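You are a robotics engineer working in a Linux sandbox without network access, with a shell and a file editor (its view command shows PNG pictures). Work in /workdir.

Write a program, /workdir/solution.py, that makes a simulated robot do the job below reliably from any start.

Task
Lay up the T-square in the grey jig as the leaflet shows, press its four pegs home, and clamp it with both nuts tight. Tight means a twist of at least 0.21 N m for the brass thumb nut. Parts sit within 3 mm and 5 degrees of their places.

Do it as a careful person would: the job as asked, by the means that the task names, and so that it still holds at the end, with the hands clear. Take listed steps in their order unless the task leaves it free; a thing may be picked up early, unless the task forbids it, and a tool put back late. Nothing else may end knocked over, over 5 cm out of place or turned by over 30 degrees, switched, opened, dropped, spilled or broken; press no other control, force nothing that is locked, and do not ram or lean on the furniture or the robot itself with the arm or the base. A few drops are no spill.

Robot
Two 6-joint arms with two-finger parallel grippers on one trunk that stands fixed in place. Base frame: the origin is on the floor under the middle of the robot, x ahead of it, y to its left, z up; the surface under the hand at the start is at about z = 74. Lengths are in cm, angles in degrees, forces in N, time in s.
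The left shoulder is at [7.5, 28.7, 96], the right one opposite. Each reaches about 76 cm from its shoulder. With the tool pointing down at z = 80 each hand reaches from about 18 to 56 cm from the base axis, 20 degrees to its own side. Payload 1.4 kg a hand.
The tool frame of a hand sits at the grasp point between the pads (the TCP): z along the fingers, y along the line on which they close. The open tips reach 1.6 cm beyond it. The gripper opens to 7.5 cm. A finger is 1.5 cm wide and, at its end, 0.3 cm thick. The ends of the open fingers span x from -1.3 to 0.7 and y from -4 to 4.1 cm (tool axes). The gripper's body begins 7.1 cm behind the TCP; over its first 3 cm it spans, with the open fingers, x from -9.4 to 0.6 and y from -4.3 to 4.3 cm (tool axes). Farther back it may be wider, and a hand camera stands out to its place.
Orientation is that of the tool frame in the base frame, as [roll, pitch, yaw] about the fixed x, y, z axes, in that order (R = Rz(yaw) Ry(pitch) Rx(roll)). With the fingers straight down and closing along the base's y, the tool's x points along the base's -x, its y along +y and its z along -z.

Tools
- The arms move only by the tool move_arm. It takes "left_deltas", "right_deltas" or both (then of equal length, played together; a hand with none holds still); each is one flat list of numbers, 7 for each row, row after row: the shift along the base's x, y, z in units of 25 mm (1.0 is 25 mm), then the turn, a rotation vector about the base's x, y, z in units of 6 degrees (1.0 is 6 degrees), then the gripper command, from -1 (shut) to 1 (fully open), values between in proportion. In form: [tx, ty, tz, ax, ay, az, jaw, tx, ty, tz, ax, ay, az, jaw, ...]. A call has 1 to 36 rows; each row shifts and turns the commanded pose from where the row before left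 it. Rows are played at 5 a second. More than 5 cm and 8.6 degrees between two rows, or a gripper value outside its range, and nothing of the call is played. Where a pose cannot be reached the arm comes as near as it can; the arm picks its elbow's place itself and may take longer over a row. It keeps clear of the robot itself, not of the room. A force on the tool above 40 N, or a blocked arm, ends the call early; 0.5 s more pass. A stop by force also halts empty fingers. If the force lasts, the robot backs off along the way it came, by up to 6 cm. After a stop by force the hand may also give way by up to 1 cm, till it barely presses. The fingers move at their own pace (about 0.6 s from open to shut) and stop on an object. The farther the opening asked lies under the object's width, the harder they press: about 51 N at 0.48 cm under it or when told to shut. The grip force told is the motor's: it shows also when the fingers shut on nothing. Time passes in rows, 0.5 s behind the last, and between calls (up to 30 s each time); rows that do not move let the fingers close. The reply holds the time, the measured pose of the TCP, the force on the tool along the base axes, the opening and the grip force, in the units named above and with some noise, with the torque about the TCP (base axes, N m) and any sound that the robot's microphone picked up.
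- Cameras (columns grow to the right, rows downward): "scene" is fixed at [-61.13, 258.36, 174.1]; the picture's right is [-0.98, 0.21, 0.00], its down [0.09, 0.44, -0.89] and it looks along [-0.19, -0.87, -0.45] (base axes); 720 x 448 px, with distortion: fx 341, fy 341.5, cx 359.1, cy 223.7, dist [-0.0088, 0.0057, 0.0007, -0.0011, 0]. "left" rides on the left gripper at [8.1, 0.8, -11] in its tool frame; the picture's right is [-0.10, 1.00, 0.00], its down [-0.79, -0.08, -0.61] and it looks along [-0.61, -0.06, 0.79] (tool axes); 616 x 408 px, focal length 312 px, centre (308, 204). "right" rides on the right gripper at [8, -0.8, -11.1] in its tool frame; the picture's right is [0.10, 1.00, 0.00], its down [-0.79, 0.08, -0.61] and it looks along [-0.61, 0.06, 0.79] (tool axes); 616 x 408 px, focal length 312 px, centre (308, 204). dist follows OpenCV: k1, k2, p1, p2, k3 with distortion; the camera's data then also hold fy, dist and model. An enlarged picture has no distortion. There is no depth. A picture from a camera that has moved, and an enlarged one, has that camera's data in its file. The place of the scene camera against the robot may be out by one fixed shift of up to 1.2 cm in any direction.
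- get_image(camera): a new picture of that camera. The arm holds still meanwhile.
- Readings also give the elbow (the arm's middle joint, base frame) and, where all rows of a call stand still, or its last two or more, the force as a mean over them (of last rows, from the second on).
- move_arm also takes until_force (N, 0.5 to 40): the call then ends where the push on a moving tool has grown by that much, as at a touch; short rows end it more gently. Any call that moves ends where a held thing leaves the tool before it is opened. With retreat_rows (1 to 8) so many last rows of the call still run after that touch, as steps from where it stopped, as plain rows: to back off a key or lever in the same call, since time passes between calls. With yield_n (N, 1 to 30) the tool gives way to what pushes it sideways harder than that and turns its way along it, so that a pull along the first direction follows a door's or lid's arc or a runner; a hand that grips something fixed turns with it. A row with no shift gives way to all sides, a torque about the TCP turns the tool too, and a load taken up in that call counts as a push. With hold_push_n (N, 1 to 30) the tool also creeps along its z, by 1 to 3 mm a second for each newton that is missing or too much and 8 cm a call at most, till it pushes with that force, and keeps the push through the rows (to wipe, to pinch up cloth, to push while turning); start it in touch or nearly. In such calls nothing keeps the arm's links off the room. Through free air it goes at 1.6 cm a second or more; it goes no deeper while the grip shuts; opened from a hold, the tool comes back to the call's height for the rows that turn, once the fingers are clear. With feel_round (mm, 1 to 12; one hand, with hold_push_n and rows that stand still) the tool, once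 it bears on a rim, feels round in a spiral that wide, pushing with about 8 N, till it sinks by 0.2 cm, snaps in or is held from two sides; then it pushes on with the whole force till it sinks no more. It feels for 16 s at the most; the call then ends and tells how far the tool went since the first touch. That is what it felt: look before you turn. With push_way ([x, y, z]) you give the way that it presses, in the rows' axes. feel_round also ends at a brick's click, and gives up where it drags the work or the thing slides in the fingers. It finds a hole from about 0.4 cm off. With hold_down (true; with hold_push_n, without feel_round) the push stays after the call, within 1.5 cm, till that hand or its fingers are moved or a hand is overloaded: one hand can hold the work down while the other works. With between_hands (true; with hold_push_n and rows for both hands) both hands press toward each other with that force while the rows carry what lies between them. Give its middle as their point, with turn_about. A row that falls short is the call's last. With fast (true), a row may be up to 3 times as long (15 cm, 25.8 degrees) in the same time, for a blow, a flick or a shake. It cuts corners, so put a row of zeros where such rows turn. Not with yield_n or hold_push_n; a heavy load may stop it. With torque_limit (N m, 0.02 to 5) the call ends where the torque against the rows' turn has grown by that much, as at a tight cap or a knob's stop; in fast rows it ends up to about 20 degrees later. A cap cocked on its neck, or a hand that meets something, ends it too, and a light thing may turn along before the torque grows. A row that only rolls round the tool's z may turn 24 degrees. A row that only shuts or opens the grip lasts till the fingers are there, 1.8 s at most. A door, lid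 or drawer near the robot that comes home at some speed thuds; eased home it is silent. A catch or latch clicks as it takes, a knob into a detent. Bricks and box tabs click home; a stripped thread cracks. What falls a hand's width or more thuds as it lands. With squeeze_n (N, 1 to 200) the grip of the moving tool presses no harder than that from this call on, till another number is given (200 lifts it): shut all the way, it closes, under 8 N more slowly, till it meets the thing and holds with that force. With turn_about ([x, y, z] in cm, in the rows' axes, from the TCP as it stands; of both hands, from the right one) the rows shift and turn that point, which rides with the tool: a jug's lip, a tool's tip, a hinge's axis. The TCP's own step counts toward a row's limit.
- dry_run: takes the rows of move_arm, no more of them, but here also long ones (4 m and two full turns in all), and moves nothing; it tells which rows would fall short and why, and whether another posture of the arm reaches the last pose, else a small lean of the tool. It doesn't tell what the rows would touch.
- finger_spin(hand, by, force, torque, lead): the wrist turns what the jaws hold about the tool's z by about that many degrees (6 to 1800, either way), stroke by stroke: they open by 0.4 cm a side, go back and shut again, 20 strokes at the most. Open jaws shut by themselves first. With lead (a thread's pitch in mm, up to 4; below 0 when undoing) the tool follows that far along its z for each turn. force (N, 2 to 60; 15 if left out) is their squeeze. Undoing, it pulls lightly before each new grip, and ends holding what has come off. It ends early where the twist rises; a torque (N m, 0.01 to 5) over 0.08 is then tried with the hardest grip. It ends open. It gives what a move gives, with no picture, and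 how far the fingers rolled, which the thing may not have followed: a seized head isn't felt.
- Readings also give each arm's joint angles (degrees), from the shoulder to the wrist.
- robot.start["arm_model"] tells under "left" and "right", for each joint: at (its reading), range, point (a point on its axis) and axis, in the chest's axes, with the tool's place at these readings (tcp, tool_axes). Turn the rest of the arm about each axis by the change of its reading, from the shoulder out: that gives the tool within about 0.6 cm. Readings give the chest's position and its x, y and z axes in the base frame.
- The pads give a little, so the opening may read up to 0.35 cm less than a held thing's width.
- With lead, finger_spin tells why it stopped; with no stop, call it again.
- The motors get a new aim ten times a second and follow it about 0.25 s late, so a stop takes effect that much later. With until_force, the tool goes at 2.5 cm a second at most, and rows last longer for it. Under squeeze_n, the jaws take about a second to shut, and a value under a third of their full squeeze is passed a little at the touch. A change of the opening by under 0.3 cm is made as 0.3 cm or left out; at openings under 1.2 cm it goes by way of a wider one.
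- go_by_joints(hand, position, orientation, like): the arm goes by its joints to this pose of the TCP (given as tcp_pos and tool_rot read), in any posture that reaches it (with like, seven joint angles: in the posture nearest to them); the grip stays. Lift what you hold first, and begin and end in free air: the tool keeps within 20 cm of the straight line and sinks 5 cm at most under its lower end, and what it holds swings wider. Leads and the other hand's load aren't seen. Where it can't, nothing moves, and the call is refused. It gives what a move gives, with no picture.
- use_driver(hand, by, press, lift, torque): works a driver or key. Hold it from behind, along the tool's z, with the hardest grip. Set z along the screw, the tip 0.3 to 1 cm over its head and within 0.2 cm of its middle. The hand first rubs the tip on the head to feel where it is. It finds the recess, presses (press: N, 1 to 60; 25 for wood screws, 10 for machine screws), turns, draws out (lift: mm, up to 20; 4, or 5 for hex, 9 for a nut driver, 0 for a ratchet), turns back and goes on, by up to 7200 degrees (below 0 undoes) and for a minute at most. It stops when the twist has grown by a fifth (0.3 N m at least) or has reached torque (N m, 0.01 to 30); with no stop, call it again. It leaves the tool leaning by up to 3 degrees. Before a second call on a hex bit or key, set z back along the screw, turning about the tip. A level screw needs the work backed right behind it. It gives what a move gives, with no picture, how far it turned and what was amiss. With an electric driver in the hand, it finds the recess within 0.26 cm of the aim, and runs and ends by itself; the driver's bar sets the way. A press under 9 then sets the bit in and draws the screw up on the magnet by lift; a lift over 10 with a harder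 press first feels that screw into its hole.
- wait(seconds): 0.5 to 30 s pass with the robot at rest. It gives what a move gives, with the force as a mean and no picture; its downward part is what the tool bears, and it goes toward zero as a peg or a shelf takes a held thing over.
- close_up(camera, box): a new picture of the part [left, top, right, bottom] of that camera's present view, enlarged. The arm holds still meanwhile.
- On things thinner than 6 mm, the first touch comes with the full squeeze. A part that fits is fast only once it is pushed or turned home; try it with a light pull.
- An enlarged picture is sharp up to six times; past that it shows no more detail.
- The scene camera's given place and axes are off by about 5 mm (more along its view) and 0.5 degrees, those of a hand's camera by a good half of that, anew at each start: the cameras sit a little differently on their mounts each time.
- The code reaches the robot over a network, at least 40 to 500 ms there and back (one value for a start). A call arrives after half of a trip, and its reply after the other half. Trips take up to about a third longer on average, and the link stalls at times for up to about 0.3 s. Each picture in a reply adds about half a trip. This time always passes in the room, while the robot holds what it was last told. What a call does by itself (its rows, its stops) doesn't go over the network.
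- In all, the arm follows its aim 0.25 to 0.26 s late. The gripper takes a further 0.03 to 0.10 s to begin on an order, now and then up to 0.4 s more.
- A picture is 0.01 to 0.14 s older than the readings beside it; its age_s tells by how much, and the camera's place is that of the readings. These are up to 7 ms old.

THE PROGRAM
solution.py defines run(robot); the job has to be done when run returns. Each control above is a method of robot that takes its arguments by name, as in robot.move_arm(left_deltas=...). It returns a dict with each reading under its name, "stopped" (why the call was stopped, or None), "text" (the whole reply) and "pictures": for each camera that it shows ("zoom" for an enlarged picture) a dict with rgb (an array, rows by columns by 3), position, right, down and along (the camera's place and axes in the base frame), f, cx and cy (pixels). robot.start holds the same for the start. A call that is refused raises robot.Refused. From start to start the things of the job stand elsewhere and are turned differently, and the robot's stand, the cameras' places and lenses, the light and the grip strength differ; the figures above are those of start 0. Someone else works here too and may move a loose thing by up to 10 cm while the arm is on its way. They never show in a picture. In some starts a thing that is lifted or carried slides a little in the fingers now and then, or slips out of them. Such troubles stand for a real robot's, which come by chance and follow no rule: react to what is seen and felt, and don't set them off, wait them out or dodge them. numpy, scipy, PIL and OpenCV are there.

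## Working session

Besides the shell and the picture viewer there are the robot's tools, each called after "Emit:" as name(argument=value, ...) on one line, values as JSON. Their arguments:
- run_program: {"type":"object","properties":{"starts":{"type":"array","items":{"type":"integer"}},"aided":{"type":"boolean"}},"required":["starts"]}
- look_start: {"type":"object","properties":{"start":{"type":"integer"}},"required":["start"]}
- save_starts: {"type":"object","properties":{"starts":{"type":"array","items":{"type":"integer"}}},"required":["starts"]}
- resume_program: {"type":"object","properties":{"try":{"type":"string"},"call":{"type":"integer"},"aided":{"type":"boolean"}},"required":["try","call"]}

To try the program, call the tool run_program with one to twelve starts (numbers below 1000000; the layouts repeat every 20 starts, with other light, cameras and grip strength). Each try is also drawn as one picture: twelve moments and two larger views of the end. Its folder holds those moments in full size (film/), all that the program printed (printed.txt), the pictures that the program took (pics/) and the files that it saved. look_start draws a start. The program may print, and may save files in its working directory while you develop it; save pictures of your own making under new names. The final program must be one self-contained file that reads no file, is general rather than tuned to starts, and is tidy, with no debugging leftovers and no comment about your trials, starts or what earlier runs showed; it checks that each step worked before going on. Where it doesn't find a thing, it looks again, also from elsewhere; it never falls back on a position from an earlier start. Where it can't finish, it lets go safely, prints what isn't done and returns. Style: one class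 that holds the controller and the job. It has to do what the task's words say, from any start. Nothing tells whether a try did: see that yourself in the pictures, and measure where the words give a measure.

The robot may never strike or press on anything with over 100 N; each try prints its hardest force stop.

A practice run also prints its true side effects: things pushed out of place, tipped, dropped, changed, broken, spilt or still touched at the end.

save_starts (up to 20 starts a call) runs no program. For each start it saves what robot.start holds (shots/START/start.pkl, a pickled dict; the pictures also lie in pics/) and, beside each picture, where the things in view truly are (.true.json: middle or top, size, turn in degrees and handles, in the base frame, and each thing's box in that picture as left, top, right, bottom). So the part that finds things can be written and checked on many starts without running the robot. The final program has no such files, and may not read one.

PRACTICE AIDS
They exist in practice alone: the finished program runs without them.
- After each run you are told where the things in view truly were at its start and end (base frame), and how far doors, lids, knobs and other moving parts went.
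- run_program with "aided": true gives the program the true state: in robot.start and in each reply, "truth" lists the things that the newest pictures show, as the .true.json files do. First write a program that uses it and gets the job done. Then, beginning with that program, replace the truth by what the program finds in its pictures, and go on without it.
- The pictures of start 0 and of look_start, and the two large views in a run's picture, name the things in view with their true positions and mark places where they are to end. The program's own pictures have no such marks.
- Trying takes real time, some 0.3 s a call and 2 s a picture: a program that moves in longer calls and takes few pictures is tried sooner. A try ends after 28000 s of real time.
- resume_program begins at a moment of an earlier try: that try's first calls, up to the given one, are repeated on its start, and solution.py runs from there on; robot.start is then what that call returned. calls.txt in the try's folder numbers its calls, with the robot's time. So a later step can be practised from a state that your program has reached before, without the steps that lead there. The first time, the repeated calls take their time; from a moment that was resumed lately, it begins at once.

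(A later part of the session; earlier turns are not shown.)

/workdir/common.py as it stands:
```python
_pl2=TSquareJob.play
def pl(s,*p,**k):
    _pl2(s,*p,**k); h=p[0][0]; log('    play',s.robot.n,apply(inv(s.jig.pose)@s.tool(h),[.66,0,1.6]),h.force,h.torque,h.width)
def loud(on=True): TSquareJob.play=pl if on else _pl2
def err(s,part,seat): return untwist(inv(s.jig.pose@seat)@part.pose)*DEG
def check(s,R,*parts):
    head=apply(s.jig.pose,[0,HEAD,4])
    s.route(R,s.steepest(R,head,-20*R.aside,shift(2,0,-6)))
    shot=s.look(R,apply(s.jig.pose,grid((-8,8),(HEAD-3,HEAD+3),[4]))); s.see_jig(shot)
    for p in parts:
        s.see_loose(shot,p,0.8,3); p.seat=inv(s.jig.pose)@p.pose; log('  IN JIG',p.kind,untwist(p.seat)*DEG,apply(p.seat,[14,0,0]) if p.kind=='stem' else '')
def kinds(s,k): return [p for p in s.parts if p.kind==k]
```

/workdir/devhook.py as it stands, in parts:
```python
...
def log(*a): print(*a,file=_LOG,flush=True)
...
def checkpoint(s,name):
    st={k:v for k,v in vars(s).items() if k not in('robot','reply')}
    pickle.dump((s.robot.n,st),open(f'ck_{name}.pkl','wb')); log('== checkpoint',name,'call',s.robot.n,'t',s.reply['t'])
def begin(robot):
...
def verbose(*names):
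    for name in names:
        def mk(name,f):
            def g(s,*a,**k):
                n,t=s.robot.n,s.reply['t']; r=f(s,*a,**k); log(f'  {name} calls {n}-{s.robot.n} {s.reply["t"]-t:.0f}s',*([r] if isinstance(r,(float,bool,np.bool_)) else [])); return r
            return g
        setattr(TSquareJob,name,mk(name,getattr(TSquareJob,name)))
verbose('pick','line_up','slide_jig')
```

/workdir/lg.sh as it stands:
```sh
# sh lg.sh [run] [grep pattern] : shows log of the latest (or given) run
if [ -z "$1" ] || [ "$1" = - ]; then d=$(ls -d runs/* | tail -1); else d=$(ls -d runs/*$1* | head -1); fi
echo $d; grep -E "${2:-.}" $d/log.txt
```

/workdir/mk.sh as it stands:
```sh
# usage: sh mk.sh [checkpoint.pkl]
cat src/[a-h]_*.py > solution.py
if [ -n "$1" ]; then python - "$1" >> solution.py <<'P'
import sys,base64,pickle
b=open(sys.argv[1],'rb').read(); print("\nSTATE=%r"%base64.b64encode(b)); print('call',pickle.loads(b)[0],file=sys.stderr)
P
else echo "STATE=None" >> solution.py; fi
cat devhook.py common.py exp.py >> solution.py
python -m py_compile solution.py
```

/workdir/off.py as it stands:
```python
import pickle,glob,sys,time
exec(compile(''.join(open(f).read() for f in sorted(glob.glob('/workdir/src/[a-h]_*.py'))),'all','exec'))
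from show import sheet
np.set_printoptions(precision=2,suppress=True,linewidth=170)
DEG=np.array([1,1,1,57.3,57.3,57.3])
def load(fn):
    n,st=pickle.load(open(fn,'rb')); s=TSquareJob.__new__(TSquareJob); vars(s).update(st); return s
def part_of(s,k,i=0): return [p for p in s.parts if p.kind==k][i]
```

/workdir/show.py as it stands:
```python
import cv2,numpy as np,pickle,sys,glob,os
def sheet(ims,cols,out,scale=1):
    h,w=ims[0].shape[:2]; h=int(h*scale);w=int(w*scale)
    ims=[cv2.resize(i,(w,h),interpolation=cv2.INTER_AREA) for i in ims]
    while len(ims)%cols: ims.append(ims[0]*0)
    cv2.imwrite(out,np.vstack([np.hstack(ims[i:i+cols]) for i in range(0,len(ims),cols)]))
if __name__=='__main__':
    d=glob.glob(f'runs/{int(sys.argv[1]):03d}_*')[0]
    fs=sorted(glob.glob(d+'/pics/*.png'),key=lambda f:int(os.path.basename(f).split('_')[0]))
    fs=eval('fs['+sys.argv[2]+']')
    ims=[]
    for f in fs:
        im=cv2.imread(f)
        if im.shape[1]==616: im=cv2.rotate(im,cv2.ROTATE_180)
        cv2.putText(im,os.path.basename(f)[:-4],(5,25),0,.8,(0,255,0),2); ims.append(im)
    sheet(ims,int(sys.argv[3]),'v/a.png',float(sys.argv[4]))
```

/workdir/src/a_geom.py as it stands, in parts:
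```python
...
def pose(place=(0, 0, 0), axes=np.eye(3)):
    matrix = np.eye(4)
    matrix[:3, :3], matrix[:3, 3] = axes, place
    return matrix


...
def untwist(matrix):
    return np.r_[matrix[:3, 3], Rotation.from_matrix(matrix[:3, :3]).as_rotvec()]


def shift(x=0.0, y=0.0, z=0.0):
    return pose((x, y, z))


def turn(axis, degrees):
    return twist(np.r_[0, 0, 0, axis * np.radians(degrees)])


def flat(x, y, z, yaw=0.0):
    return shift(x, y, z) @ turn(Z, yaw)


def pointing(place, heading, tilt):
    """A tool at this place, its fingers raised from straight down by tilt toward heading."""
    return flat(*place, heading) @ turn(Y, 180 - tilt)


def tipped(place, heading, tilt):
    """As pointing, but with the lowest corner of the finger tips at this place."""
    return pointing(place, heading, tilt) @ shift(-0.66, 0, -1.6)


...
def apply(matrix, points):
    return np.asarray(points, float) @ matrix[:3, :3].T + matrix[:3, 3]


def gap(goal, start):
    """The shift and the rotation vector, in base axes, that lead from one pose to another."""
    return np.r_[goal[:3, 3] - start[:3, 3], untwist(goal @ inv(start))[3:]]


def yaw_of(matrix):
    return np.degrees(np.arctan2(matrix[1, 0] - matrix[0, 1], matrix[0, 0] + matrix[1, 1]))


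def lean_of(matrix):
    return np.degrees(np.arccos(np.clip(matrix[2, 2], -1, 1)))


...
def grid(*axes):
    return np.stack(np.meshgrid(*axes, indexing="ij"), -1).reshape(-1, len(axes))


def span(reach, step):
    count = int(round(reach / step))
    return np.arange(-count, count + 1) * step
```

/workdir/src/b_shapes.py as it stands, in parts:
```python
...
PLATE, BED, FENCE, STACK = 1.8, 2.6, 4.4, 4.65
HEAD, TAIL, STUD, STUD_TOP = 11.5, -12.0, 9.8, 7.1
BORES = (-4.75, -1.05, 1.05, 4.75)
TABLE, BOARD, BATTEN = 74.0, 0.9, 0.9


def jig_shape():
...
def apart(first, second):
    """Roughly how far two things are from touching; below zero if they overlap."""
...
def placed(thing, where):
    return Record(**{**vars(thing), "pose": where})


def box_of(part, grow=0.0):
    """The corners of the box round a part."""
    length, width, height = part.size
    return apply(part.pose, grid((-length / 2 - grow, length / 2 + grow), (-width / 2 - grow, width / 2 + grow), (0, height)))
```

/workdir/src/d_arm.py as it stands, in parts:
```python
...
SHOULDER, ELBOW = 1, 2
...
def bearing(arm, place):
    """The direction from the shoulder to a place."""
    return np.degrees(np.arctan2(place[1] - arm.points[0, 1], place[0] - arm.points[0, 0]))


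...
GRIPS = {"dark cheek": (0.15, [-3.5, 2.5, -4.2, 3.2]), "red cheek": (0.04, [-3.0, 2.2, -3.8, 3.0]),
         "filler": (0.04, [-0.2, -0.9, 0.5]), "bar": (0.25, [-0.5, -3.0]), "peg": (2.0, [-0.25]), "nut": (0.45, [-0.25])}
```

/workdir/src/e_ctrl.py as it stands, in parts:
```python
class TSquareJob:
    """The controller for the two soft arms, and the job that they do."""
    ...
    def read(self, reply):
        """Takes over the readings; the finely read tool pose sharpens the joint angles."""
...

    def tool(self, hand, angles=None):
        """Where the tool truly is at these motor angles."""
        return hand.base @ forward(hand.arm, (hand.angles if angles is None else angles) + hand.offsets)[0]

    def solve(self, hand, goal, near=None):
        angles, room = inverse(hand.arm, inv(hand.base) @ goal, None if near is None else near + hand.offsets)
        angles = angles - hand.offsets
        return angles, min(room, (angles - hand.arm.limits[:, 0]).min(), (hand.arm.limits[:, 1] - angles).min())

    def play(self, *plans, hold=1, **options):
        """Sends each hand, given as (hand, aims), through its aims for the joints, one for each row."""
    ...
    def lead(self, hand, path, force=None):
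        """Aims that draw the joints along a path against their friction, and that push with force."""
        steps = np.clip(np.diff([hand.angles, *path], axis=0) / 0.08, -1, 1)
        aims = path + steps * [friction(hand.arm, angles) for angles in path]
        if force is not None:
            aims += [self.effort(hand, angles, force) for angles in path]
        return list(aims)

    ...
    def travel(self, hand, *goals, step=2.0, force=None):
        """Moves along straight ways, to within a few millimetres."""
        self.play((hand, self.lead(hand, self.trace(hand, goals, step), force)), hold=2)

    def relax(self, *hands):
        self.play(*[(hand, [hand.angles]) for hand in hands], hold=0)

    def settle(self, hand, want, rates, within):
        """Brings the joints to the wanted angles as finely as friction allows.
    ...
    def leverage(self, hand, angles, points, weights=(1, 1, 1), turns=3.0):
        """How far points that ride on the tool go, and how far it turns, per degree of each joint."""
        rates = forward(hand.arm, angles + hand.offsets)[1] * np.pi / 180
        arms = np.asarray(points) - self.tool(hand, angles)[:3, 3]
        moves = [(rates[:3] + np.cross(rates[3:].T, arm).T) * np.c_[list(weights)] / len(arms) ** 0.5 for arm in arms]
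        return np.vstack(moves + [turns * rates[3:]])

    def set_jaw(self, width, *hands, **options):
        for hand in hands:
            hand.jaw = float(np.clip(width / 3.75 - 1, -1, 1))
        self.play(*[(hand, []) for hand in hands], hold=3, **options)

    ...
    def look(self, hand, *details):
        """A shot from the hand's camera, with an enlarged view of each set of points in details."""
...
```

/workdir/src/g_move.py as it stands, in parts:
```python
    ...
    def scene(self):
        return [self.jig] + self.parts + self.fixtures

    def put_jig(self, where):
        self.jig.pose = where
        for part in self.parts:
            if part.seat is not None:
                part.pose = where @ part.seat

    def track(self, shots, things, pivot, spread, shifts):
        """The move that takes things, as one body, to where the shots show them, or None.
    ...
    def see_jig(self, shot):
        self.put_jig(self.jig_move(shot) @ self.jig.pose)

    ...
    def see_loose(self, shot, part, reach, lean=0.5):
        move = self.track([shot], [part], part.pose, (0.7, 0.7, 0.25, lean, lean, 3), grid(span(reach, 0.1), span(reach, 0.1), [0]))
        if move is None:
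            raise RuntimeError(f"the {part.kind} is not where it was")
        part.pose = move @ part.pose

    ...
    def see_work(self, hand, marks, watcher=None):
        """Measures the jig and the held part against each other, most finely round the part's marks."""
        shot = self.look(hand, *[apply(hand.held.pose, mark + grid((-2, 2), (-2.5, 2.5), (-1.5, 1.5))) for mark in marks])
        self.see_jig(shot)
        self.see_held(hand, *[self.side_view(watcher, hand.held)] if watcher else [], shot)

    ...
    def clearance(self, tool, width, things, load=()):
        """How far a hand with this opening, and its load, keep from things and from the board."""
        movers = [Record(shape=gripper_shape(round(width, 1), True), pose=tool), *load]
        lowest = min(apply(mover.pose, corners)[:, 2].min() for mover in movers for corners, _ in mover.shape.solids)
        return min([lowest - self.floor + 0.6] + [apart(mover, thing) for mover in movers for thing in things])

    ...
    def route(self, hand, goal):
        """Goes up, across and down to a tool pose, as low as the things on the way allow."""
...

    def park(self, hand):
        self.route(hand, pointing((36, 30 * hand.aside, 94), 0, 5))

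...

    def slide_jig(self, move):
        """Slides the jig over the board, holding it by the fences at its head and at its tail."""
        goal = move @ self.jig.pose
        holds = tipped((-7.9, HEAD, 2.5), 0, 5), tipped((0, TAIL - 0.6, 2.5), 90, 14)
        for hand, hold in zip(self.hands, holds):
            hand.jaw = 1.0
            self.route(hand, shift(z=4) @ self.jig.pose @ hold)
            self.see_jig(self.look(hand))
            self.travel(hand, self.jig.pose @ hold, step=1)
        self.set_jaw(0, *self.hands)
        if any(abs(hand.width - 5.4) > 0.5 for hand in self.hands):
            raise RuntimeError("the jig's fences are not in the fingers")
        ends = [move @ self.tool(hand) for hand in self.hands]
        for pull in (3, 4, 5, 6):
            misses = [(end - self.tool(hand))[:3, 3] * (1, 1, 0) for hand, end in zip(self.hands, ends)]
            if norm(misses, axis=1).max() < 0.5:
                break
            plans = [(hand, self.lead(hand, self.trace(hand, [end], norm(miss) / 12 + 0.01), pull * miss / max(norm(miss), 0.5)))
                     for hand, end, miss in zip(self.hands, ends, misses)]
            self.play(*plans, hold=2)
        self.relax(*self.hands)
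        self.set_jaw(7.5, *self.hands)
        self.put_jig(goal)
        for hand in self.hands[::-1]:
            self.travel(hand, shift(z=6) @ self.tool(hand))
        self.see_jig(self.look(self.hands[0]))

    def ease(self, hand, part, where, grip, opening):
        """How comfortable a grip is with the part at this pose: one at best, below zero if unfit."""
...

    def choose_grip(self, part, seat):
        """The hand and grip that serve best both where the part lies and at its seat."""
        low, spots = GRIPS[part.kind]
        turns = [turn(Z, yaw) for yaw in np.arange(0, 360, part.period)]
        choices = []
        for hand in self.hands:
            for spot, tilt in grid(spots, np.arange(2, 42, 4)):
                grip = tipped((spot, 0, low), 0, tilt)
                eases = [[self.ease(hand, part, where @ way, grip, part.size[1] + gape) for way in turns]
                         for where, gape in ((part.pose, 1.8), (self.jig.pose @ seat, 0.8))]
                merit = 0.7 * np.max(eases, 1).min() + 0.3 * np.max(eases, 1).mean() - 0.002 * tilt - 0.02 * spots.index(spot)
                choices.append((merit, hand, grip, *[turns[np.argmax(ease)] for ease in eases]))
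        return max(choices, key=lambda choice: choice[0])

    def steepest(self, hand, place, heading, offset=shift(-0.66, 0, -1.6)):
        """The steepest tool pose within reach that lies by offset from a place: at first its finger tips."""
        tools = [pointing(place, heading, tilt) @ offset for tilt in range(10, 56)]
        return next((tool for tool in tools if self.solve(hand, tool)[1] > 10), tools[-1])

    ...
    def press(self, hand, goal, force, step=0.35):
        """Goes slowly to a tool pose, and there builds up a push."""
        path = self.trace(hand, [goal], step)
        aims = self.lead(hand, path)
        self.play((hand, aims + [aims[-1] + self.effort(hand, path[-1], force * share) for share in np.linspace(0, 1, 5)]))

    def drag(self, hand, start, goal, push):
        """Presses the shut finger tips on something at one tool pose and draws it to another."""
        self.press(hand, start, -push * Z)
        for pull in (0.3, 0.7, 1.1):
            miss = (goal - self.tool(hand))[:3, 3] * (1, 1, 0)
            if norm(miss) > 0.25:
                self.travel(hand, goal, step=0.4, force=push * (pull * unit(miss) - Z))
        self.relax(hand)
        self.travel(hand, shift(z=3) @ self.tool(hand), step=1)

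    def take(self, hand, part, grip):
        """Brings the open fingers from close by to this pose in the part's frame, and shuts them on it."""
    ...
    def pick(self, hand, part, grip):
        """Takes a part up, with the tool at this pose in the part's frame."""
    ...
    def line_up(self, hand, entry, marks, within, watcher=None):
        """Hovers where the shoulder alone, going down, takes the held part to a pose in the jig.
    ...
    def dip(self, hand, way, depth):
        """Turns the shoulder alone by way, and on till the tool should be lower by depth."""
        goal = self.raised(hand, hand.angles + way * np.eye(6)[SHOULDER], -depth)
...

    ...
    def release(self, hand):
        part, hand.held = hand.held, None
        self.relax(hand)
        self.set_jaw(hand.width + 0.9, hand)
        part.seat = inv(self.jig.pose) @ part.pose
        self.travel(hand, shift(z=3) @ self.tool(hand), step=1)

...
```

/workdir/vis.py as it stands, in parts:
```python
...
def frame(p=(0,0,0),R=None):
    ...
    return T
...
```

```bash
cd /workdir; cat > t15.py <<'P'
from off import *
s=load('runs/015_start7/ck_dark.pkl'); L,R=s.hands
st=part_of(s,'stem'); print(st.pose[:3,3],yaw_of(st.pose),s.jig.pose[:3,3],yaw_of(s.jig.pose))
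s2=load('runs/022_start7/ck_raked.pkl'); p=part_of(s2,'stem').pose; print('raked',apply(p,[-12,0,0]),yaw_of(p),untwist(inv(st.pose@shift(8.4))@p@shift(8.4))*DEG)
for slide in (0,2,4,6):
  for sw in (15,18,21,24,27,30):
    w=st.pose@shift(8.4)@turn(Z,-sw)@turn(Y,-2.4)@shift(-8.4-slide)
    print(slide,sw,apply(w,[-12,0,0]),[round(float(s.ease(R,st,w,tipped((-13,0,0.05),0,t),5.6)),2) for t in (30,34,38,42,46)], 'clear',round(min(apart(placed(st,w),t) for t in s.scene() if t is not st),1), round(s.clearance(w@tipped((-13,0,0.05),0,38),5.6,[t for t in s.scene() if t is not st]),2))
seat=s.jig.pose@shift(0,-2,0)@flat(0,HEAD+1.9-14,3.55,90)
print([round(float(s.ease(R,st,seat,tipped((-13,0,0.05),0,t),4.7)),2) for t in (30,34,38,42,46)])
P
python t15.py
```

```text
[71.4  -9.15 75.8 ] 87.98994710937642 [47.71 -8.11 74.84] -6.757193002679086
raked [ 63.88 -20.59  75.13] 67.51653309274924 [ -1.    -0.02   0.23  -0.07  -2.57 -20.47]
0 15 [ 65.73 -20.25  74.95] [-0.88, -0.74, -0.6, -0.47, -0.35] clear 2.4 0.65
0 18 [ 64.72 -19.91  74.95] [-0.53, -0.34, 0.14, -0.26, -0.74] clear 3.8 0.65
0 21 [ 63.73 -19.52  74.95] [0.21, 0.53, 0.73, -0.53, -2.64] clear 2.9 0.65
0 24 [ 62.76 -19.07  74.95] [0.7, 0.9, 1.0, -0.61, -1.53] clear 1.9 0.53
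0 27 [ 61.81 -18.58  74.95] [0.01, -0.14, -0.34, -0.48, -0.55] clear 1.2 -0.17
0 30 [ 60.89 -18.04  74.95] [-1.45, -1.49, -1.53, -1.57, -1.68] clear 0.3 -0.76
2 15 [ 65.15 -22.16  74.86] [-0.76, -0.63, -0.51, -0.39, -0.28] clear 4.2 0.57
2 18 [ 64.04 -21.78  74.86] [-0.36, 0.07, 0.2, -0.52, -0.78] clear 3.4 0.25
2 21 [ 62.95 -21.35  74.86] [0.52, 0.72, 0.44, -1.17, -1.72] clear 2.4 0.25
2 24 [ 61.88 -20.87  74.86] [0.44, 0.28, 0.13, -1.06, -1.26] clear 1.4 0.06
2 27 [ 60.84 -20.33  74.86] [-1.25, -1.3, -1.35, -1.4, -1.44] clear 0.5 -0.67
2 30 [ 59.83 -19.73  74.86] [-1.68, -1.6, -1.65, -1.7, -1.76] clear -0.5 -0.82
4 15 [ 64.56 -24.07  74.78] [-0.65, -0.53, -0.42, -0.32, -0.24] clear 3.0 0.49
4 18 [ 63.35 -23.66  74.78] [-0.03, 0.35, 0.53, -0.6, -1.98] clear 2.6 0.49
4 21 [ 62.17 -23.19  74.78] [0.69, 0.83, 0.96, -0.89, -2.17] clear 1.9 0.49
4 24 [ 61.   -22.66  74.78] [-0.55, -0.61, -0.67, -0.86, -1.05] clear 1.0 -0.33
4 27 [ 59.87 -22.08  74.78] [-1.53, -1.59, -1.72, -1.75, -1.61] clear -0.2 -0.86
4 30 [ 58.77 -21.43  74.78] [-1.75, -1.7, -1.73, -1.78, -1.7] clear -0.5 -0.86
6 15 [ 63.98 -25.98  74.69] [-0.56, -0.45, -0.36, -0.27, -0.23] clear 0.9 0.12
6 18 [ 62.67 -25.54  74.69] [0.27, 0.41, 0.16, -1.11, -1.79] clear 1.2 0.12
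6 21 [ 61.38 -25.03  74.69] [0.68, 0.78, 0.23, -1.47, -1.94] clear 1.8 0.12
6 24 [ 60.13 -24.46  74.69] [-1.38, -1.3, -1.21, -1.11, -1.01] clear 0.4 -0.6
6 27 [ 58.9  -23.82  74.69] [-1.63, -1.75, -1.73, -1.63, -1.75] clear -0.4 -0.86
6 30 [ 57.71 -23.12  74.69] [-1.65, -1.76, -1.72, -1.62, -1.74] clear -0.5 -0.86
[1.0, 1.0, 1.0, 1.0, 1.0]
```

```bash
cd /workdir; python - <<'P'
s=open('src/g_move.py').read()
old=s[s.index("    def park(self"):s.index("    def slide_jig(")]
new='''    def stand(self, hand, where):
        if norm((where - self.tool(hand))[:3, 3]) > 3:
            self.route(hand, where)

    def park(self, hand):
        self.stand(hand, pointing((36, 30 * hand.aside, 94), 0, 5))

    def watch(self, hand, place):
        """Puts a hand where its camera sees a place in the jig from its own side, out of the other's way."""
        hand.jaw = 1.0
        self.stand(hand, pointing(apply(self.jig.pose, place), -65 * hand.aside, 36) @ shift(5, 0, -24))

'''
s=s.replace(old,new)
old=s[s.index("    def choose_grip(self"):s.index("    def steepest(")]
new='''    def best_turn(self, hand, part, where, grip, gape):
        """The ease of a grip, and the part's pose, for the best of the turns at which it looks the same."""
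        turns = [where @ turn(Z, yaw) for yaw in np.arange(0, 360, part.period)]
        return max(((self.ease(hand, part, one, grip, part.size[1] + gape), one) for one in turns), key=lambda one: one[0])

    def choose_grip(self, part, seat):
        """The merit, hand, grip and turned pose of the part that serve best where it lies and at its seat."""
        low, spots = GRIPS[part.kind]
        choices = []
        for hand in self.hands:
            for spot, tilt in grid(spots, np.arange(2, 42, 4)):
                grip = tipped((spot, 0, low), 0, tilt)
                lying, where = self.best_turn(hand, part, part.pose, grip, 1.8)
                seated = self.best_turn(hand, part, self.jig.pose @ seat, grip, 0.8)[0] if lying > 0 else lying
                merit = 0.85 * min(lying, seated) + 0.15 * max(lying, seated) - 0.002 * tilt - 0.02 * spots.index(spot)
                choices.append((merit, hand, grip, where))
        return max(choices, key=lambda choice: choice[0])

'''
s=s.replace(old,new)
open('src/g_move.py','w').write(s)
s=open('src/d_arm.py').read()
s=s.replace('''"nut": (0.45, [-0.25])}''','''"nut": (0.5, [-0.3]),
         "stem": (0.05, [-13.0])}''')
open('src/d_arm.py','w').write(s)
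s=open('src/b_shapes.py').read()
s=s.replace("TABLE, BOARD, BATTEN = 74.0, 0.9, 0.9\n","""TABLE, BOARD, BATTEN = 74.0, 0.9, 0.9
PEG_HOME, NUT_START, NUT_HOME, PITCH = 2.85, 6.55, 5.85, 0.125
""")
open('src/b_shapes.py','w').write(s)
s=open('src/e_ctrl.py').read()
s=s.replace("""    def tool(self, hand, angles=None):""","""    def other(self, hand):
        return self.hands[hand is self.hands[0]]

    def tool(self, hand, angles=None):""")
open('src/e_ctrl.py','w').write(s)
P
cat > src/h_job.py <<'P'

    # ------------------------------------------------------------ laying up

    def next_part(self, kind, seat):
        """The part of this kind that is in a hand, or else the loose one nearest to the seat."""
        loose = [part for part in self.parts if part.kind == kind and part.seat is None]
        return min(loose, key=lambda part: norm((part.pose - self.jig.pose @ seat)[:3, 3])
                   * all(hand.held is not part for hand in self.hands))

    def fetch(self, part, seat, watched=None):
        """Gets a part into a hand; the other hand stands back, or watches a place in the jig.

        Returns the hand, and the seat turned to suit its grip.
        """
        hand = next((hand for hand in self.hands if hand.held is part), None)
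        if hand is None:
            merit, hand, grip, part.pose = self.choose_grip(part, seat)
            if merit < 0.1:
                raise RuntimeError(f"no hand can take the {part.kind} to its place")
            if watched is None:
                self.park(self.other(hand))
            else:
                self.watch(self.other(hand), watched)
            self.pick(hand, part, grip)
        return hand, inv(self.jig.pose) @ self.best_turn(hand, part, self.jig.pose @ seat, inv(hand.grip), 0.8)[1]

    def off_seat(self, part, seat, marks):
        """How far the part's marks lie beside their places, and how far above them, at the most."""
        misses = apply(inv(self.jig.pose) @ part.pose, marks) - apply(seat, marks)
        return norm(misses[:, :2], axis=1).max(), misses[:, 2].max()

    def insert(self, hand, seat, mouth, marks, within, watcher=None):
        """Lines the held part up over guides that begin at the height of mouth, and lowers it to a seat."""
        depth = mouth - 0.07 - seat[2, 3]
        way = self.line_up(hand, shift(z=depth) @ seat, marks, within, watcher)
        goal = shift(z=-depth) @ self.tool(hand, hand.angles + way * np.eye(6)[SHOULDER])
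        self.dip(hand, way, np.clip(depth, 0.4, 0.8))
        if depth > 1:
            self.see_work(hand, marks, watcher)
            if self.off_seat(hand.held, seat, marks)[1] > depth - 0.15:
                raise RuntimeError(f"the {hand.held.kind} stands on the edge of its place")
            goal = self.jig.pose @ seat @ inv(hand.grip)
        self.press(hand, goal, -3 * Z, 0.25)

    def lay(self, part, seat, mouth, marks, within, watched=None):
        """Lays a part at a seat in the jig, sees that it lies flat there, and lets go. Returns the hand."""
        hand, seat = self.fetch(part, seat, watched)
        watcher = None if watched is None else self.other(hand)
        self.insert(hand, seat, mouth, marks, within, watcher)
        self.see_work(hand, marks, watcher)
        if self.off_seat(part, seat, marks)[1] > 0.16:
            raise RuntimeError(f"the {part.kind} does not lie flat in its place")
        self.release(hand)
        part.seat = seat
        self.put_jig(self.jig.pose)
        return hand

    def start_nut(self, side):
        """Sets a nut on the first thread of its stud."""
        seat = shift(side * STUD, HEAD, NUT_START)
        self.lay(self.next_part("nut", seat), seat, STUD_TOP, np.zeros((1, 3)), 0.05, seat[:3, 3])

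    # ------------------------------------------------------------ clamping

    def choose_stroke(self, nut):
        """The hand, and its poses in the nut's frame, for the longest easy stroke round a nut."""
        choices = []
        for hand in self.hands:
            headings = bearing(hand.arm, nut.pose[:3, 3]) - yaw_of(nut.pose) + span(90, 7.5)
            for tilt in range(14, 44, 4):
                grip = tipped((tilt / 60 - 0.8, 0, 0.75), 0, tilt)
                easy = [heading for heading in headings if self.ease(hand, nut, nut.pose @ turn(Z, heading), grip, 4.9) > 0.7]
                sweep = min((len(easy) - 1) // 4 * 30, 120)
                if sweep > 0:
                    poses = [turn(Z, np.mean(easy) - step) @ grip for step in span(sweep / 2, 7.5)]
                    choices.append((sweep + 5 * hand.aside - 0.1 * tilt, hand, poses))
        if not choices:
            raise RuntimeError("no hand can turn the nut")
        return max(choices, key=lambda choice: choice[0])[1:]

    def sweep(self, hand, nut, poses):
        """Takes the tool through poses in the nut's frame. Returns how far it turned clockwise."""
        path, before = [hand.angles], self.tool(hand)
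        for one in poses:
            path.append(self.solve(hand, nut.pose @ one, path[-1])[0])
        self.play((hand, self.lead(hand, np.array(path[1:]))))
        return np.degrees(gap(before, self.tool(hand))[5])
P
cat > exp.py <<'P'
def height(s,hand,p):
    shot=s.look(hand,box_of(p,1.5)); s.see_jig(shot)
    m=s.track([shot],[p],p.pose,(.03,.03,.5,.2,.2,20),grid([0],[0],span(.5,.03)))
    log('   nut',None if m is None else (inv(s.jig.pose)@m@p.pose)[2,3]-NUT_HOME,'counted',p.seat[2,3]-NUT_HOME,'jig',s.jig.pose[:3,3],yaw_of(s.jig.pose))
def screw(s,p,degrees,limit):
    hand,poses=s.choose_stroke(p); log(hand.side,len(poses),180-lean_of(poses[0]),yaw_of(p.pose@poses[0]@turn(Y,180)))
    s.park(s.other(hand)); hand.jaw=4.9/3.75-1
    s.route(hand,shift(z=2.5)@p.pose@poses[0]); height(s,hand,p); s.travel(hand,p.pose@poses[0],step=.8)
    for k in range(60):
        if k%5==4: height(s,hand,p)
        want=s.solve(hand,p.pose@poses[0],hand.angles)[0]
        s.settle(hand,want,s.leverage(hand,want,[p.pose[:3,3]],(.6,.6,1),2),0.16)
        s.set_jaw(0,hand,squeeze_n=10); w0=hand.width
        use=poses[:1+4*int(np.ceil(degrees/30))]
        a=s.sweep(hand,p,use[1:]); degrees-=a; tz=hand.torque[2]
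        log(k,s.robot.n,'t',s.reply['t'],'w',w0,hand.width,round(a,1),apply(inv(p.pose)@s.tool(hand)@inv(use[-1]),[0,0,0]),hand.force,hand.torque)
        p.seat=shift(z=-a/360*PITCH)@p.seat; p.seat[2,3]=max(p.seat[2,3],NUT_HOME); s.put_jig(s.jig.pose)
        s.relax(hand); s.set_jaw(4.9,hand)
        if degrees<15 or tz>limit: break
        s.sweep(hand,p,use[-2::-1])
    s.travel(hand,shift(z=2.5)@s.tool(hand),step=1); height(s,hand,p)
def run(robot):
    s=begin(robot); L,R=s.hands
    kinds(s,'bar')[0].seat=shift(0,HEAD,STACK); s.put_jig(s.jig.pose)
    s.start_nut(1); checkpoint(s,'nut_far')
    s.start_nut(-1); checkpoint(s,'nut_near')
    near,far=sorted(kinds(s,'nut'),key=lambda p:p.seat[0,3])
    screw(s,far,1890,9); checkpoint(s,'far_down')
    screw(s,near,1890,9); checkpoint(s,'near_down')
P
python - <<'P'
s=open('/workdir/devhook.py').read()
s=s.replace("verbose('pick','line_up','slide_jig')","""verbose('pick','line_up','slide_jig')
_os=TSquareJob.off_seat
def _off(s,p,seat,marks):
    r=_os(s,p,seat,marks); log('  off_seat',p.kind,np.array(r),untwist(inv(s.jig.pose@seat)@p.pose)*DEG); return r
TSquareJob.off_seat=_off
_cg=TSquareJob.choose_grip
def _cgr(s,p,seat):
    r=_cg(s,p,seat); log('  grip',p.kind,round(r[0],2),r[1].side,apply(r[2],[.66,0,1.6]),round(180-lean_of(r[2])),'at',r[3][:3,3],round(yaw_of(r[3]))); return r
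TSquareJob.choose_grip=_cgr""")
open('/workdir/devhook.py','w').write(s)
P
sh mk.sh runs/034_start7/ck_bar_in.pkl; cat > t15.py <<'P'
from off import *
s=load('runs/034_start7/ck_bar_in.pkl'); L,R=s.hands
part_of(s,'bar').seat=shift(0,HEAD,STACK)
for a in (1,-1):
    seat=shift(a*STUD,HEAD,NUT_START); p=s.next_part('nut',seat); t=time.time(); m,h,g,w=s.choose_grip(p,seat); print(m,h.side,180-lean_of(g),time.time()-t)
    p.seat=seat; s.put_jig(s.jig.pose)
for p in s.parts:
    if p.kind=='nut':
        t=time.time(); h,poses=s.choose_stroke(p); print(h.side,len(poses),180-lean_of(poses[0]),yaw_of(p.pose@poses[0]@turn(Y,180)),[s.solve(h,p.pose@q)[0][2].round() for q in poses],time.time()-t)
P
python t15.py
```

```text
0.8449152026833607 right 38.0 1.2693030834197998
0.996 right 1.9999999999999432 0.9875967502593994
left 13 42.0 17.383617811891327 [np.float64(49.0), np.float64(58.0), np.float64(64.0), np.float64(68.0), np.float64(71.0), np.float64(73.0), np.float64(73.0), np.float64(72.0), np.float64(71.0), np.float64(68.0), np.float64(63.0), np.float64(57.0), np.float64(48.0)] 2.5247678756713867
left 17 14.0 22.787815393643434 [np.float64(90.0), np.float64(90.0), np.float64(91.0), np.float64(92.0), np.float64(92.0), np.float64(92.0), np.float64(93.0), np.float64(93.0), np.float64(93.0), np.float64(93.0), np.float64(93.0), np.float64(92.0), np.float64(92.0), np.float64(92.0), np.float64(91.0), np.float64(90.0), np.float64(90.0)] 1.5956141948699951call 659
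```

```bash
cd /workdir; python - <<'P'
s=open('src/h_job.py').read()
old=s[s.index("    def lay(self"):s.index("    # ------------------------------------------------------------ clamping")]
new='''    def inspect(self, hand, part, seat, marks, slack=0.25):
        """Sees that a part, let go of, lies at its seat, and from then on counts it to the jig."""
        part.pose, part.seat = self.jig.pose @ seat, None
        shot = self.look(hand, *[apply(part.pose, mark + AROUND) for mark in marks])
        self.see_jig(shot)
        part.pose = self.jig.pose @ seat
        self.see_loose(shot, part, slack + 0.3, 2)
        beside, above = self.off_seat(part, seat, marks)
        if beside > slack or above > 0.2:
            raise RuntimeError(f"the {part.kind} is not in its place")
        found = inv(self.jig.pose) @ part.pose
        part.seat = seat if part.kind == "nut" else flat(*found[:2, 3], seat[2, 3], yaw_of(found))
        self.put_jig(self.jig.pose)

    def lay(self, kind, seat, mouth, marks, slack=0.25):
        """Lays a part at a seat in the jig, and lets go once it lies flat there. Returns the part."""
        part = self.next_part(kind, seat)
        hand, seat = self.fetch(part, seat)
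        marks = np.outer(marks, X)
        self.insert(hand, seat, mouth, marks, 0.055)
        self.see_work(hand, marks)
        if self.off_seat(part, seat, marks)[1] > 0.18:
            raise RuntimeError(f"the {kind} does not lie flat in its place")
        self.release(hand)
        self.inspect(hand, part, seat, marks, slack)
        return part

'''
s=s.replace(old,new)
open('src/h_job.py','w').write(s)
s=open('src/g_move.py').read()
s=s.replace("mark + grid((-2, 2), (-2.5, 2.5), (-1.5, 1.5)))","mark + AROUND)")
s=s.replace("""        part, hand.held = hand.held, None
        self.relax(hand)
        self.set_jaw(hand.width + 0.9, hand)
        part.seat = inv(self.jig.pose) @ part.pose
""","""        self.relax(hand)
        hand.held = None
        self.set_jaw(hand.width + 0.9, hand)
""")
open('src/g_move.py','w').write(s)
s=open('src/d_arm.py').read()
s+="AROUND = grid((-2, 2), (-2.5, 2.5), (-1.5, 1.5))    # what an enlarged view takes in round a point\n"
open('src/d_arm.py','w').write(s)
s=open('exp.py').read()
s=s.replace("""    kinds(s,'bar')[0].seat=shift(0,HEAD,STACK); s.put_jig(s.jig.pose)
    s.start_nut(1); checkpoint(s,'nut_far')
    s.start_nut(-1); checkpoint(s,'nut_near')
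""","""    b=kinds(s,'bar')[0]; b.seat=flat(*b.seat[:2,3],STACK,yaw_of(b.seat)); s.put_jig(s.jig.pose)
    s.lay('nut',shift(STUD,HEAD,NUT_START),STUD_TOP,[0]); checkpoint(s,'nut_far')
    s.lay('nut',shift(-STUD,HEAD,NUT_START),STUD_TOP,[0]); checkpoint(s,'nut_near')
""")
open('exp.py','w').write(s)
P
sh mk.sh runs/034_start7/ck_bar_in.pkl
```

```text
call 659
```

Emit:
resume_program(try="034_start7", call=659)

```text
start 7: the program crashed; ended at 1513 s after 240 calls; force stops 0; side effects: ts jig was pushed out of place; picture: runs/039_start7/film.png
truly, at the start (base frame, cm): dark head cheek middle [54.5, 24.0, 76.3], turned -90.0 degrees; long stem middle [70.9, -6.5, 76.0], turned -90.0 degrees; red head cheek middle [54.5, 32.0, 76.1], turned -90.0 degrees; clamping bar middle [57.5, 16.2, 76.4], turned -90.0 degrees; filler block middle [67.5, -29.0, 76.0], turned -90.0 degrees; filler block middle [67.5, -37.0, 76.0], turned -90.0 degrees; brass thumb nut middle [49.5, -29.0, 75.6], turned -90.0 degrees; brass thumb nut middle [49.5, -37.0, 75.6], turned -90.0 degrees; birch peg middle [58.0, -27.5, 76.3], turned -90.0 degrees; birch peg middle [58.0, -32.0, 76.3], turned -90.0 degrees; birch peg middle [58.0, -36.5, 76.3], turned -90.0 degrees; birch peg middle [58.0, -41.0, 76.3], turned -90.0 degrees; squaring jig middle [54.3, -6.5, 78.4], turned -90.0 degrees; square board middle [58.5, -5.0, 74.9], turned -90.0 degrees
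truly, at the end (base frame, cm): dark head cheek middle [48.1, 4.8, 78.0], turned -95.0 degrees; long stem middle [47.2, -7.2, 78.7], turned -94.0 degrees; red head cheek middle [48.1, 4.8, 79.2], turned -95.0 degrees; clamping bar middle [48.1, 4.8, 80.2], turned -95.0 degrees; filler block middle [52.9, 4.5, 78.7], turned -94.0 degrees; filler block middle [43.4, 5.2, 78.7], turned -95.0 degrees; brass thumb nut middle [57.9, 4.1, 81.8], turned 88.0 degrees; brass thumb nut middle [38.4, 5.6, 82.2], turned 34.0 degrees; birch peg middle [52.9, 4.5, 79.2], turned -60.0 degrees; birch peg middle [49.2, 4.8, 79.2], turned -85.0 degrees; square board middle [58.5, -5.0, 74.9], turned -90.0 degrees; squaring jig middle [47.2, -6.6, 78.4], turned -95.0 degrees; square leaflet middle [85.9, -0.2, 87.3], turned -90.0 degrees
Traceback (most recent call last):
  File "solution.py", line 1389, in run
    screw(s,far,1890,9); checkpoint(s,'far_down')
    ~~~~~^^^^^^^^^^^^^^
  File "solution.py", line 1371, in screw
    if k%5==4: height(s,hand,p)
               ~~~~~~^^^^^^^^^^
  File "solution.py", line 1363, in height
    shot=s.look(hand,box_of(p,1.5)); s.see_jig(shot)
                                     ~~~~~~~~~^^^^^^
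  File "solution.py", line 944, in see_jig
    self.put_jig(self.jig_move(shot) @ self.jig.pose)
                 ~~~~~~~~~~~~~^^^^^^
  File "solution.py", line 940, in jig_move
    raise RuntimeError("the jig is not where it was")
RuntimeError: the jig is not where it was
```

```bash
cd /workdir; sh lg.sh | grep -v "see.*jig"
```

```text
runs/039_start7
  grip nut 0.84 right [-0.3  0.   0.5] 38 at [ 48.9  -30.75  74.9 ] 0
   see [663] r nut 0.82/2 [-0.05 -0.1   0.02 -0.15  0.01  6.01]
   see [666] r nut 0.86/2 [-0.03  0.03  0.    0.03 -0.17  3.89]
   see [671] r nut 0.77/2 [-0.07 -0.01  0.05 -0.01 -0.25  0.01]
  pick calls 660-671 15s
   see [674] r nut 0.81/2 [-0.01  0.02 -0.01 -0.17  0.36  0.03]
   see [686] r nut 0.83/2 [-0.01  0.   -0.01 -0.04 -1.15  0.01]
   see [697] r nut 0.80/2 [ 0.07 -0.   -0.11  0.14 -1.07 -0.01]
   see [707] r nut 0.79/2 [-0.01 -0.   -0.01 -0.01 -0.06  0.07]
  line_up calls 671-707 62s 0.6114893625414254
   see [711] r nut 0.79/2 [ 0.01  0.    0.01  0.   -0.9   0.1 ]
  off_seat nut [0.07 0.05] [-0.07  0.    0.05 -0.06 -0.06 -0.12]
   see [716] r nut 0.86/2 [-0.08  0.01  0.08 -0.02 -0.38 -6.92]
  off_seat nut [0.08 0.08] [-0.08  0.01  0.08 -0.02 -0.38 -6.92]
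== checkpoint nut_far call 716 t 1140.0
  grip nut 1.0 right [-0.3  0.   0.5] 2 at [ 48.6 -38.7  74.9] 0
   see [719] r nut 0.79/2 [-0.11  0.04  0.15 -0.14  0.06  8.27]
   see [722] r nut 0.87/2 [ 0.03  0.04 -0.01 -0.05  0.04  3.69]
   see [730] r nut 0.79/2 [ 0.11 -0.    0.03  0.02  0.09  0.04]
  pick calls 716-730 24s
   see [733] r nut 0.77/2 [ 0.05  0.02 -0.11 -0.03  0.27  0.38]
   see [739] r nut 0.76/2 [ 0.   -0.   -0.01  0.02  0.09  0.4 ]
   see [749] r nut 0.76/2 [ 0.   -0.   -0.   -0.02 -0.04  0.43]
  line_up calls 730-749 31s 0.9296993834247307
   see [753] r nut 0.74/6 [-0.01  0.01  0.03  0.12  0.31  0.41]
  off_seat nut [0.05 0.13] [-0.05 -0.    0.13  1.13 -0.07 -0.84]
   see [758] r nut 0.87/2 [-0.03 -0.03  0.09  0.49 -0.06 -5.78]
  off_seat nut [0.05 0.09] [-0.03 -0.03  0.09  0.49 -0.06 -5.78]
== checkpoint nut_near call 758 t 1206.7
left 13 42.0 16.88346555031081
   see [762] l nut 0.86/2 [ 0.    0.    0.    0.02 -0.03 -9.36]
   nut 0.7037908780605111 counted 0.7000000000000117 jig [48.   -8.05 75.09] -5.962617958253477
0 770 t 1240.9 w 2.73 2.73 89.1 [ 0.28 -0.11 -0.13] [-3.1  1.3 -0.1] [0.01 0.1  0.02]
1 781 t 1264.5 w 2.73 2.75 88.5 [ 0.33 -0.02 -0.25] [-1.8  1.6  0.3] [-0.04  0.08  0.05]
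2 795 t 1294.0 w 2.73 2.75 89.0 [ 0.31  0.04 -0.22] [-4.   0.9  1.2] [0.   0.12 0.07]
3 801 t 1308.0 w 2.73 2.73 88.2 [ 0.3  -0.09 -0.23] [-2.7  0.7  0.2] [-0.03  0.13  0.07]
   see [806] l nut 0.81/2 [  0.02  -0.02   0.01   0.05   0.14 -10.98]
   nut 0.588669959089481 counted 0.5767601130158182 jig [47.89 -8.17 74.95] -7.574371839171123
4 810 t 1325.5 w 2.73 2.73 89.3 [ 0.24  0.35 -0.19] [-5.   2.1  1.1] [-0.01  0.12  0.08]
5 825 t 1356.6 w 2.73 2.75 88.5 [ 0.31  0.38 -0.28] [-3.2  2.5  1. ] [-0.04  0.1   0.04]
6 833 t 1374.7 w 2.73 2.73 88.8 [ 0.27  0.35 -0.15] [-4.5  2.   0.8] [0.01 0.13 0.04]
7 844 t 1398.7 w 2.73 2.73 88.9 [ 0.33  0.25 -0.08] [-3.1  2.   1. ] [-0.06  0.11  0.07]
8 851 t 1414.7 w 2.73 2.75 88.5 [ 0.33  0.26 -0.2 ] [-3.4  2.1  0.5] [-0.02  0.09  0.05]
   see [856] l nut 0.82/2 [  0.02  -0.01   0.01   0.11   0.15 -12.77]
   nut 0.42992654354267223 counted 0.422620304087995 jig [47.89 -8.17 74.94] -7.379560699206725
9 862 t 1435.9 w 2.73 2.73 88.7 [ 0.29  0.29 -0.17] [-3.7  0.9  0.9] [0.   0.13 0.06]
10 870 t 1453.5 w 2.75 2.75 88.2 [ 0.35  0.26 -0.24] [-3.6  1.7  1.1] [-0.01  0.04  0.03]
11 878 t 1471.4 w 2.73 2.75 88.3 [ 0.35  0.34 -0.22] [-3.8  1.7  1.3] [0.   0.07 0.05]
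12 886 t 1489.2 w 2.75 2.75 88.6 [ 0.36  0.37 -0.24] [-3.8  1.   1.5] [-0.02  0.1   0.05]
13 894 t 1506.8 w 2.73 2.73 88.4 [ 0.35  0.24 -0.2 ] [-3.6  1.3  1. ] [0.01 0.1  0.1 ]
```

```bash
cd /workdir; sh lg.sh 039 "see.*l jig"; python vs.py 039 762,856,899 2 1
```

```text
runs/039_start7
   see [762] l jig 0.68/6 [ 0.11  0.12 -0.23 -0.84  0.13  0.96]
   see [806] l jig 0.60/6 [ 0.02 -0.12 -0.14  0.01 -0.97 -1.61]
   see [856] l jig 0.64/6 [-0.01 -0.01  0.01  0.12  0.25  0.19]
   see [899] l jig 0.49/6 None
```

View /workdir/v/a.png

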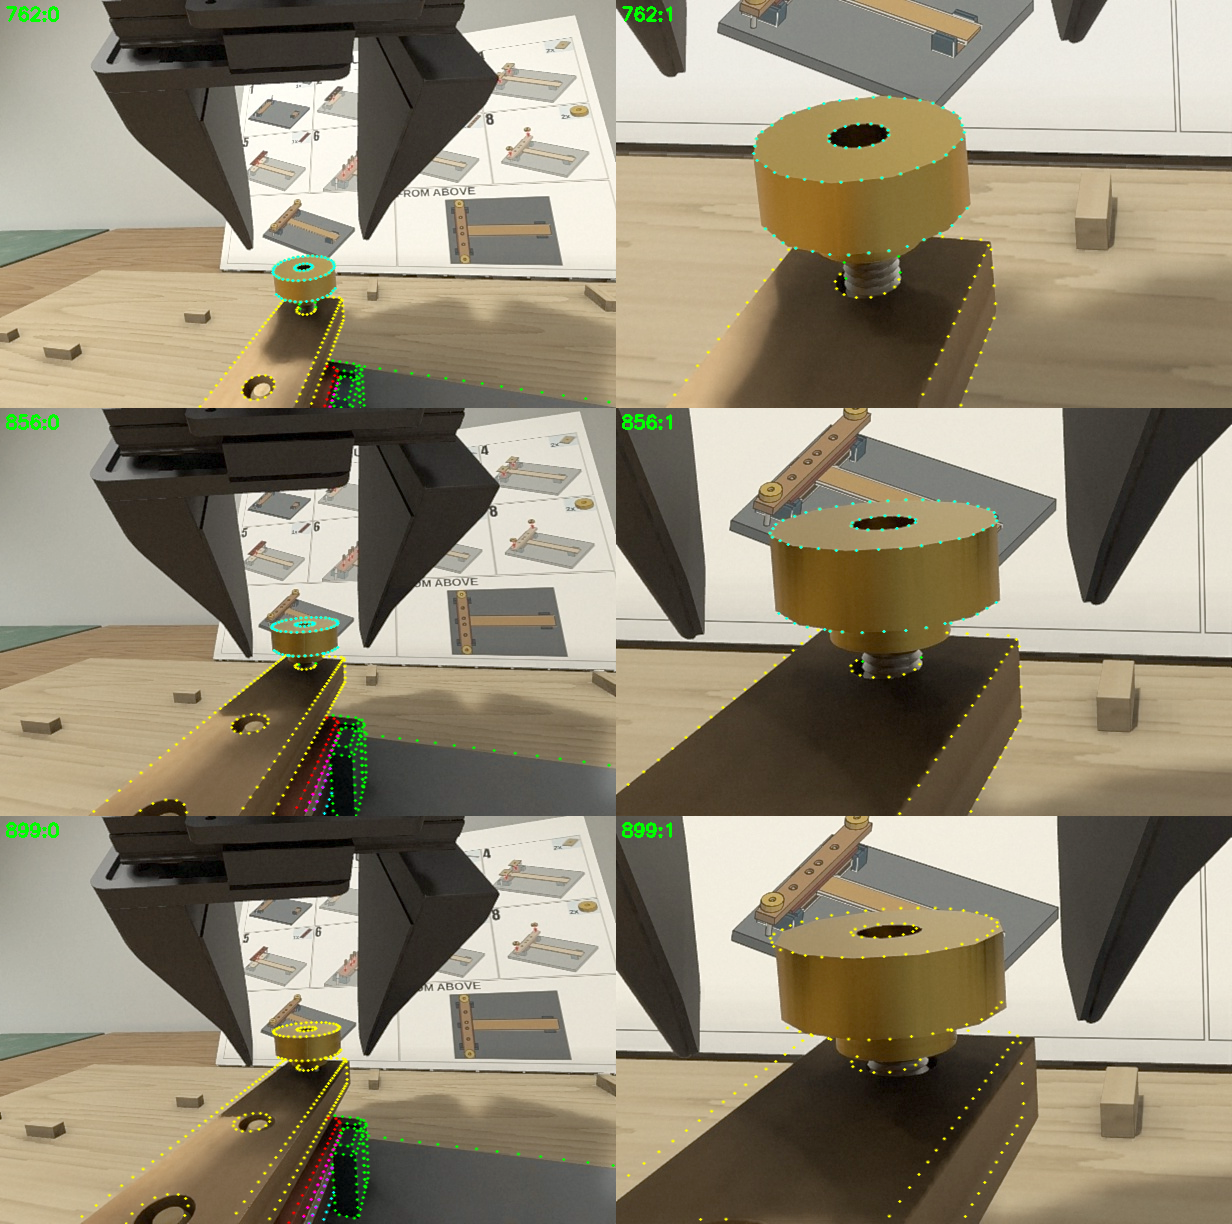

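```bash
cd /workdir; cat >> src/h_job.py <<'P'

    def see_nut(self, hand, nut):
        """Shifts the jig to where a look at this nut puts it."""
        expected = nut.pose
        self.see_loose(self.look(hand, box_of(nut, 1)), nut, 0.8)
        self.put_jig(shift(*(nut.pose - expected)[:3, 3]) @ self.jig.pose)
P
cat > exp.py <<'P'
def screw(s,p,degrees,limit,squeeze=10):
    hand,poses=s.choose_stroke(p); log(hand.side,len(poses),180-lean_of(poses[0]),yaw_of(p.pose@poses[0]@turn(Y,180)))
    s.park(s.other(hand)); hand.jaw=4.9/3.75-1
    s.route(hand,shift(z=2.5)@p.pose@poses[0]); s.see_nut(hand,p); s.travel(hand,p.pose@poses[0],step=.8)
    for k in range(60):
        if k%5==4: s.see_nut(hand,p)
        want=s.solve(hand,p.pose@poses[0],hand.angles)[0]
        s.settle(hand,want,s.leverage(hand,want,[p.pose[:3,3]],(.6,.6,1),2),0.24)
        s.set_jaw(0,hand,squeeze_n=squeeze); w0=hand.width
        use=poses[:1+4*int(np.ceil(degrees/30-.4))]; tz=[]; a=0
        for chunk in np.array_split(use[1:],1 if limit>1 else len(use)-1):
            a+=s.sweep(hand,p,chunk); tz.append(hand.torque[2])
            if tz[-1]>.4: break
        degrees-=a
        log(k,s.robot.n,'t',s.reply['t'],'w',w0,hand.width,round(a,1),apply(inv(p.pose)@s.tool(hand)@inv(chunk[-1]),[0,0,0]),hand.force,np.array(tz))
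        p.seat=shift(z=-a/360*PITCH)@p.seat; p.seat[2,3]=max(p.seat[2,3],NUT_HOME); s.put_jig(s.jig.pose)
        s.relax(hand); s.set_jaw(4.9,hand)
        if degrees<15 or max(tz)>limit: break
        s.sweep(hand,p,use[-2::-1])
    s.travel(hand,shift(z=2.5)@s.tool(hand),step=1)
def run(robot):
    s=begin(robot); L,R=s.hands
    near,far=sorted(kinds(s,'nut'),key=lambda p:p.seat[0,3])
    screw(s,far,1890,9); checkpoint(s,'far_down')
    screw(s,near,1890,9); checkpoint(s,'near_down')
    screw(s,near,720,.17); checkpoint(s,'near_snug')
    s.look(L)
P
sh mk.sh runs/039_start7/ck_nut_near.pkl
```

```text
call 758
```

Emit:
resume_program(try="039_start7", call=758)

```text
start 7: the program crashed; ended at 1567 s after 169 calls; force stops 0; side effects: ts jig was pushed out of place; ts nut0 is still touched; picture: runs/040_start7/film.png
truly, at the start (base frame, cm): dark head cheek middle [54.5, 24.0, 76.3], turned -90.0 degrees; long stem middle [70.9, -6.5, 76.0], turned -90.0 degrees; red head cheek middle [54.5, 32.0, 76.1], turned -90.0 degrees; clamping bar middle [57.5, 16.2, 76.4], turned -90.0 degrees; filler block middle [67.5, -29.0, 76.0], turned -90.0 degrees; filler block middle [67.5, -37.0, 76.0], turned -90.0 degrees; brass thumb nut middle [49.5, -29.0, 75.6], turned -90.0 degrees; brass thumb nut middle [49.5, -37.0, 75.6], turned -90.0 degrees; birch peg middle [58.0, -27.5, 76.3], turned -90.0 degrees; birch peg middle [58.0, -32.0, 76.3], turned -90.0 degrees; birch peg middle [58.0, -36.5, 76.3], turned -90.0 degrees; birch peg middle [58.0, -41.0, 76.3], turned -90.0 degrees; squaring jig middle [54.3, -6.5, 78.4], turned -90.0 degrees; square board middle [58.5, -5.0, 74.9], turned -90.0 degrees
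truly, at the end (base frame, cm): dark head cheek middle [48.1, 4.9, 78.0], turned -94.0 degrees; long stem middle [47.2, -7.2, 78.7], turned -94.0 degrees; red head cheek middle [48.1, 4.9, 79.2], turned -95.0 degrees; clamping bar middle [48.1, 4.8, 80.2], turned -95.0 degrees; filler block middle [52.9, 4.5, 78.7], turned -94.0 degrees; filler block middle [43.4, 5.2, 78.7], turned -94.0 degrees; brass thumb nut middle [57.9, 4.1, 81.8], turned 75.0 degrees; brass thumb nut middle [38.3, 5.7, 82.2], turned 34.0 degrees; birch peg middle [52.9, 4.5, 79.2], turned -60.0 degrees; birch peg middle [49.2, 4.8, 79.2], turned -85.0 degrees; square board middle [58.5, -5.0, 74.9], turned -90.0 degrees; squaring jig middle [47.2, -6.6, 78.4], turned -94.0 degrees; square leaflet middle [85.9, -0.2, 87.3], turned -90.0 degrees
Traceback (most recent call last):
  File "solution.py", line 1391, in run
    screw(s,far,1890,9); checkpoint(s,'far_down')
    ~~~~~^^^^^^^^^^^^^^
  File "solution.py", line 1379, in screw
    a+=s.sweep(hand,p,chunk); tz.append(hand.torque[2])
       ~~~~~~~^^^^^^^^^^^^^^
  File "solution.py", line 1273, in sweep
    self.play((hand, self.lead(hand, np.array(path[1:]))))
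    ~~~~~~~~~^^^^^^^^^^^^^^^^^^^^^^^^^^^^^^^^^^^^^^^^^^^^^
  File "solution.py", line 699, in play
    self.recover([hand for hand, _ in plans])
    ~~~~~~~~~~~~^^^^^^^^^^^^^^^^^^^^^^^^^^^^^
  File "solution.py", line 710, in recover
    raise RuntimeError(f"a move ended early: {reason}")
RuntimeError: a move ended early: stopped in row 3 (left hand): the held thing left the tool; the commanded pose is now the measured one
```

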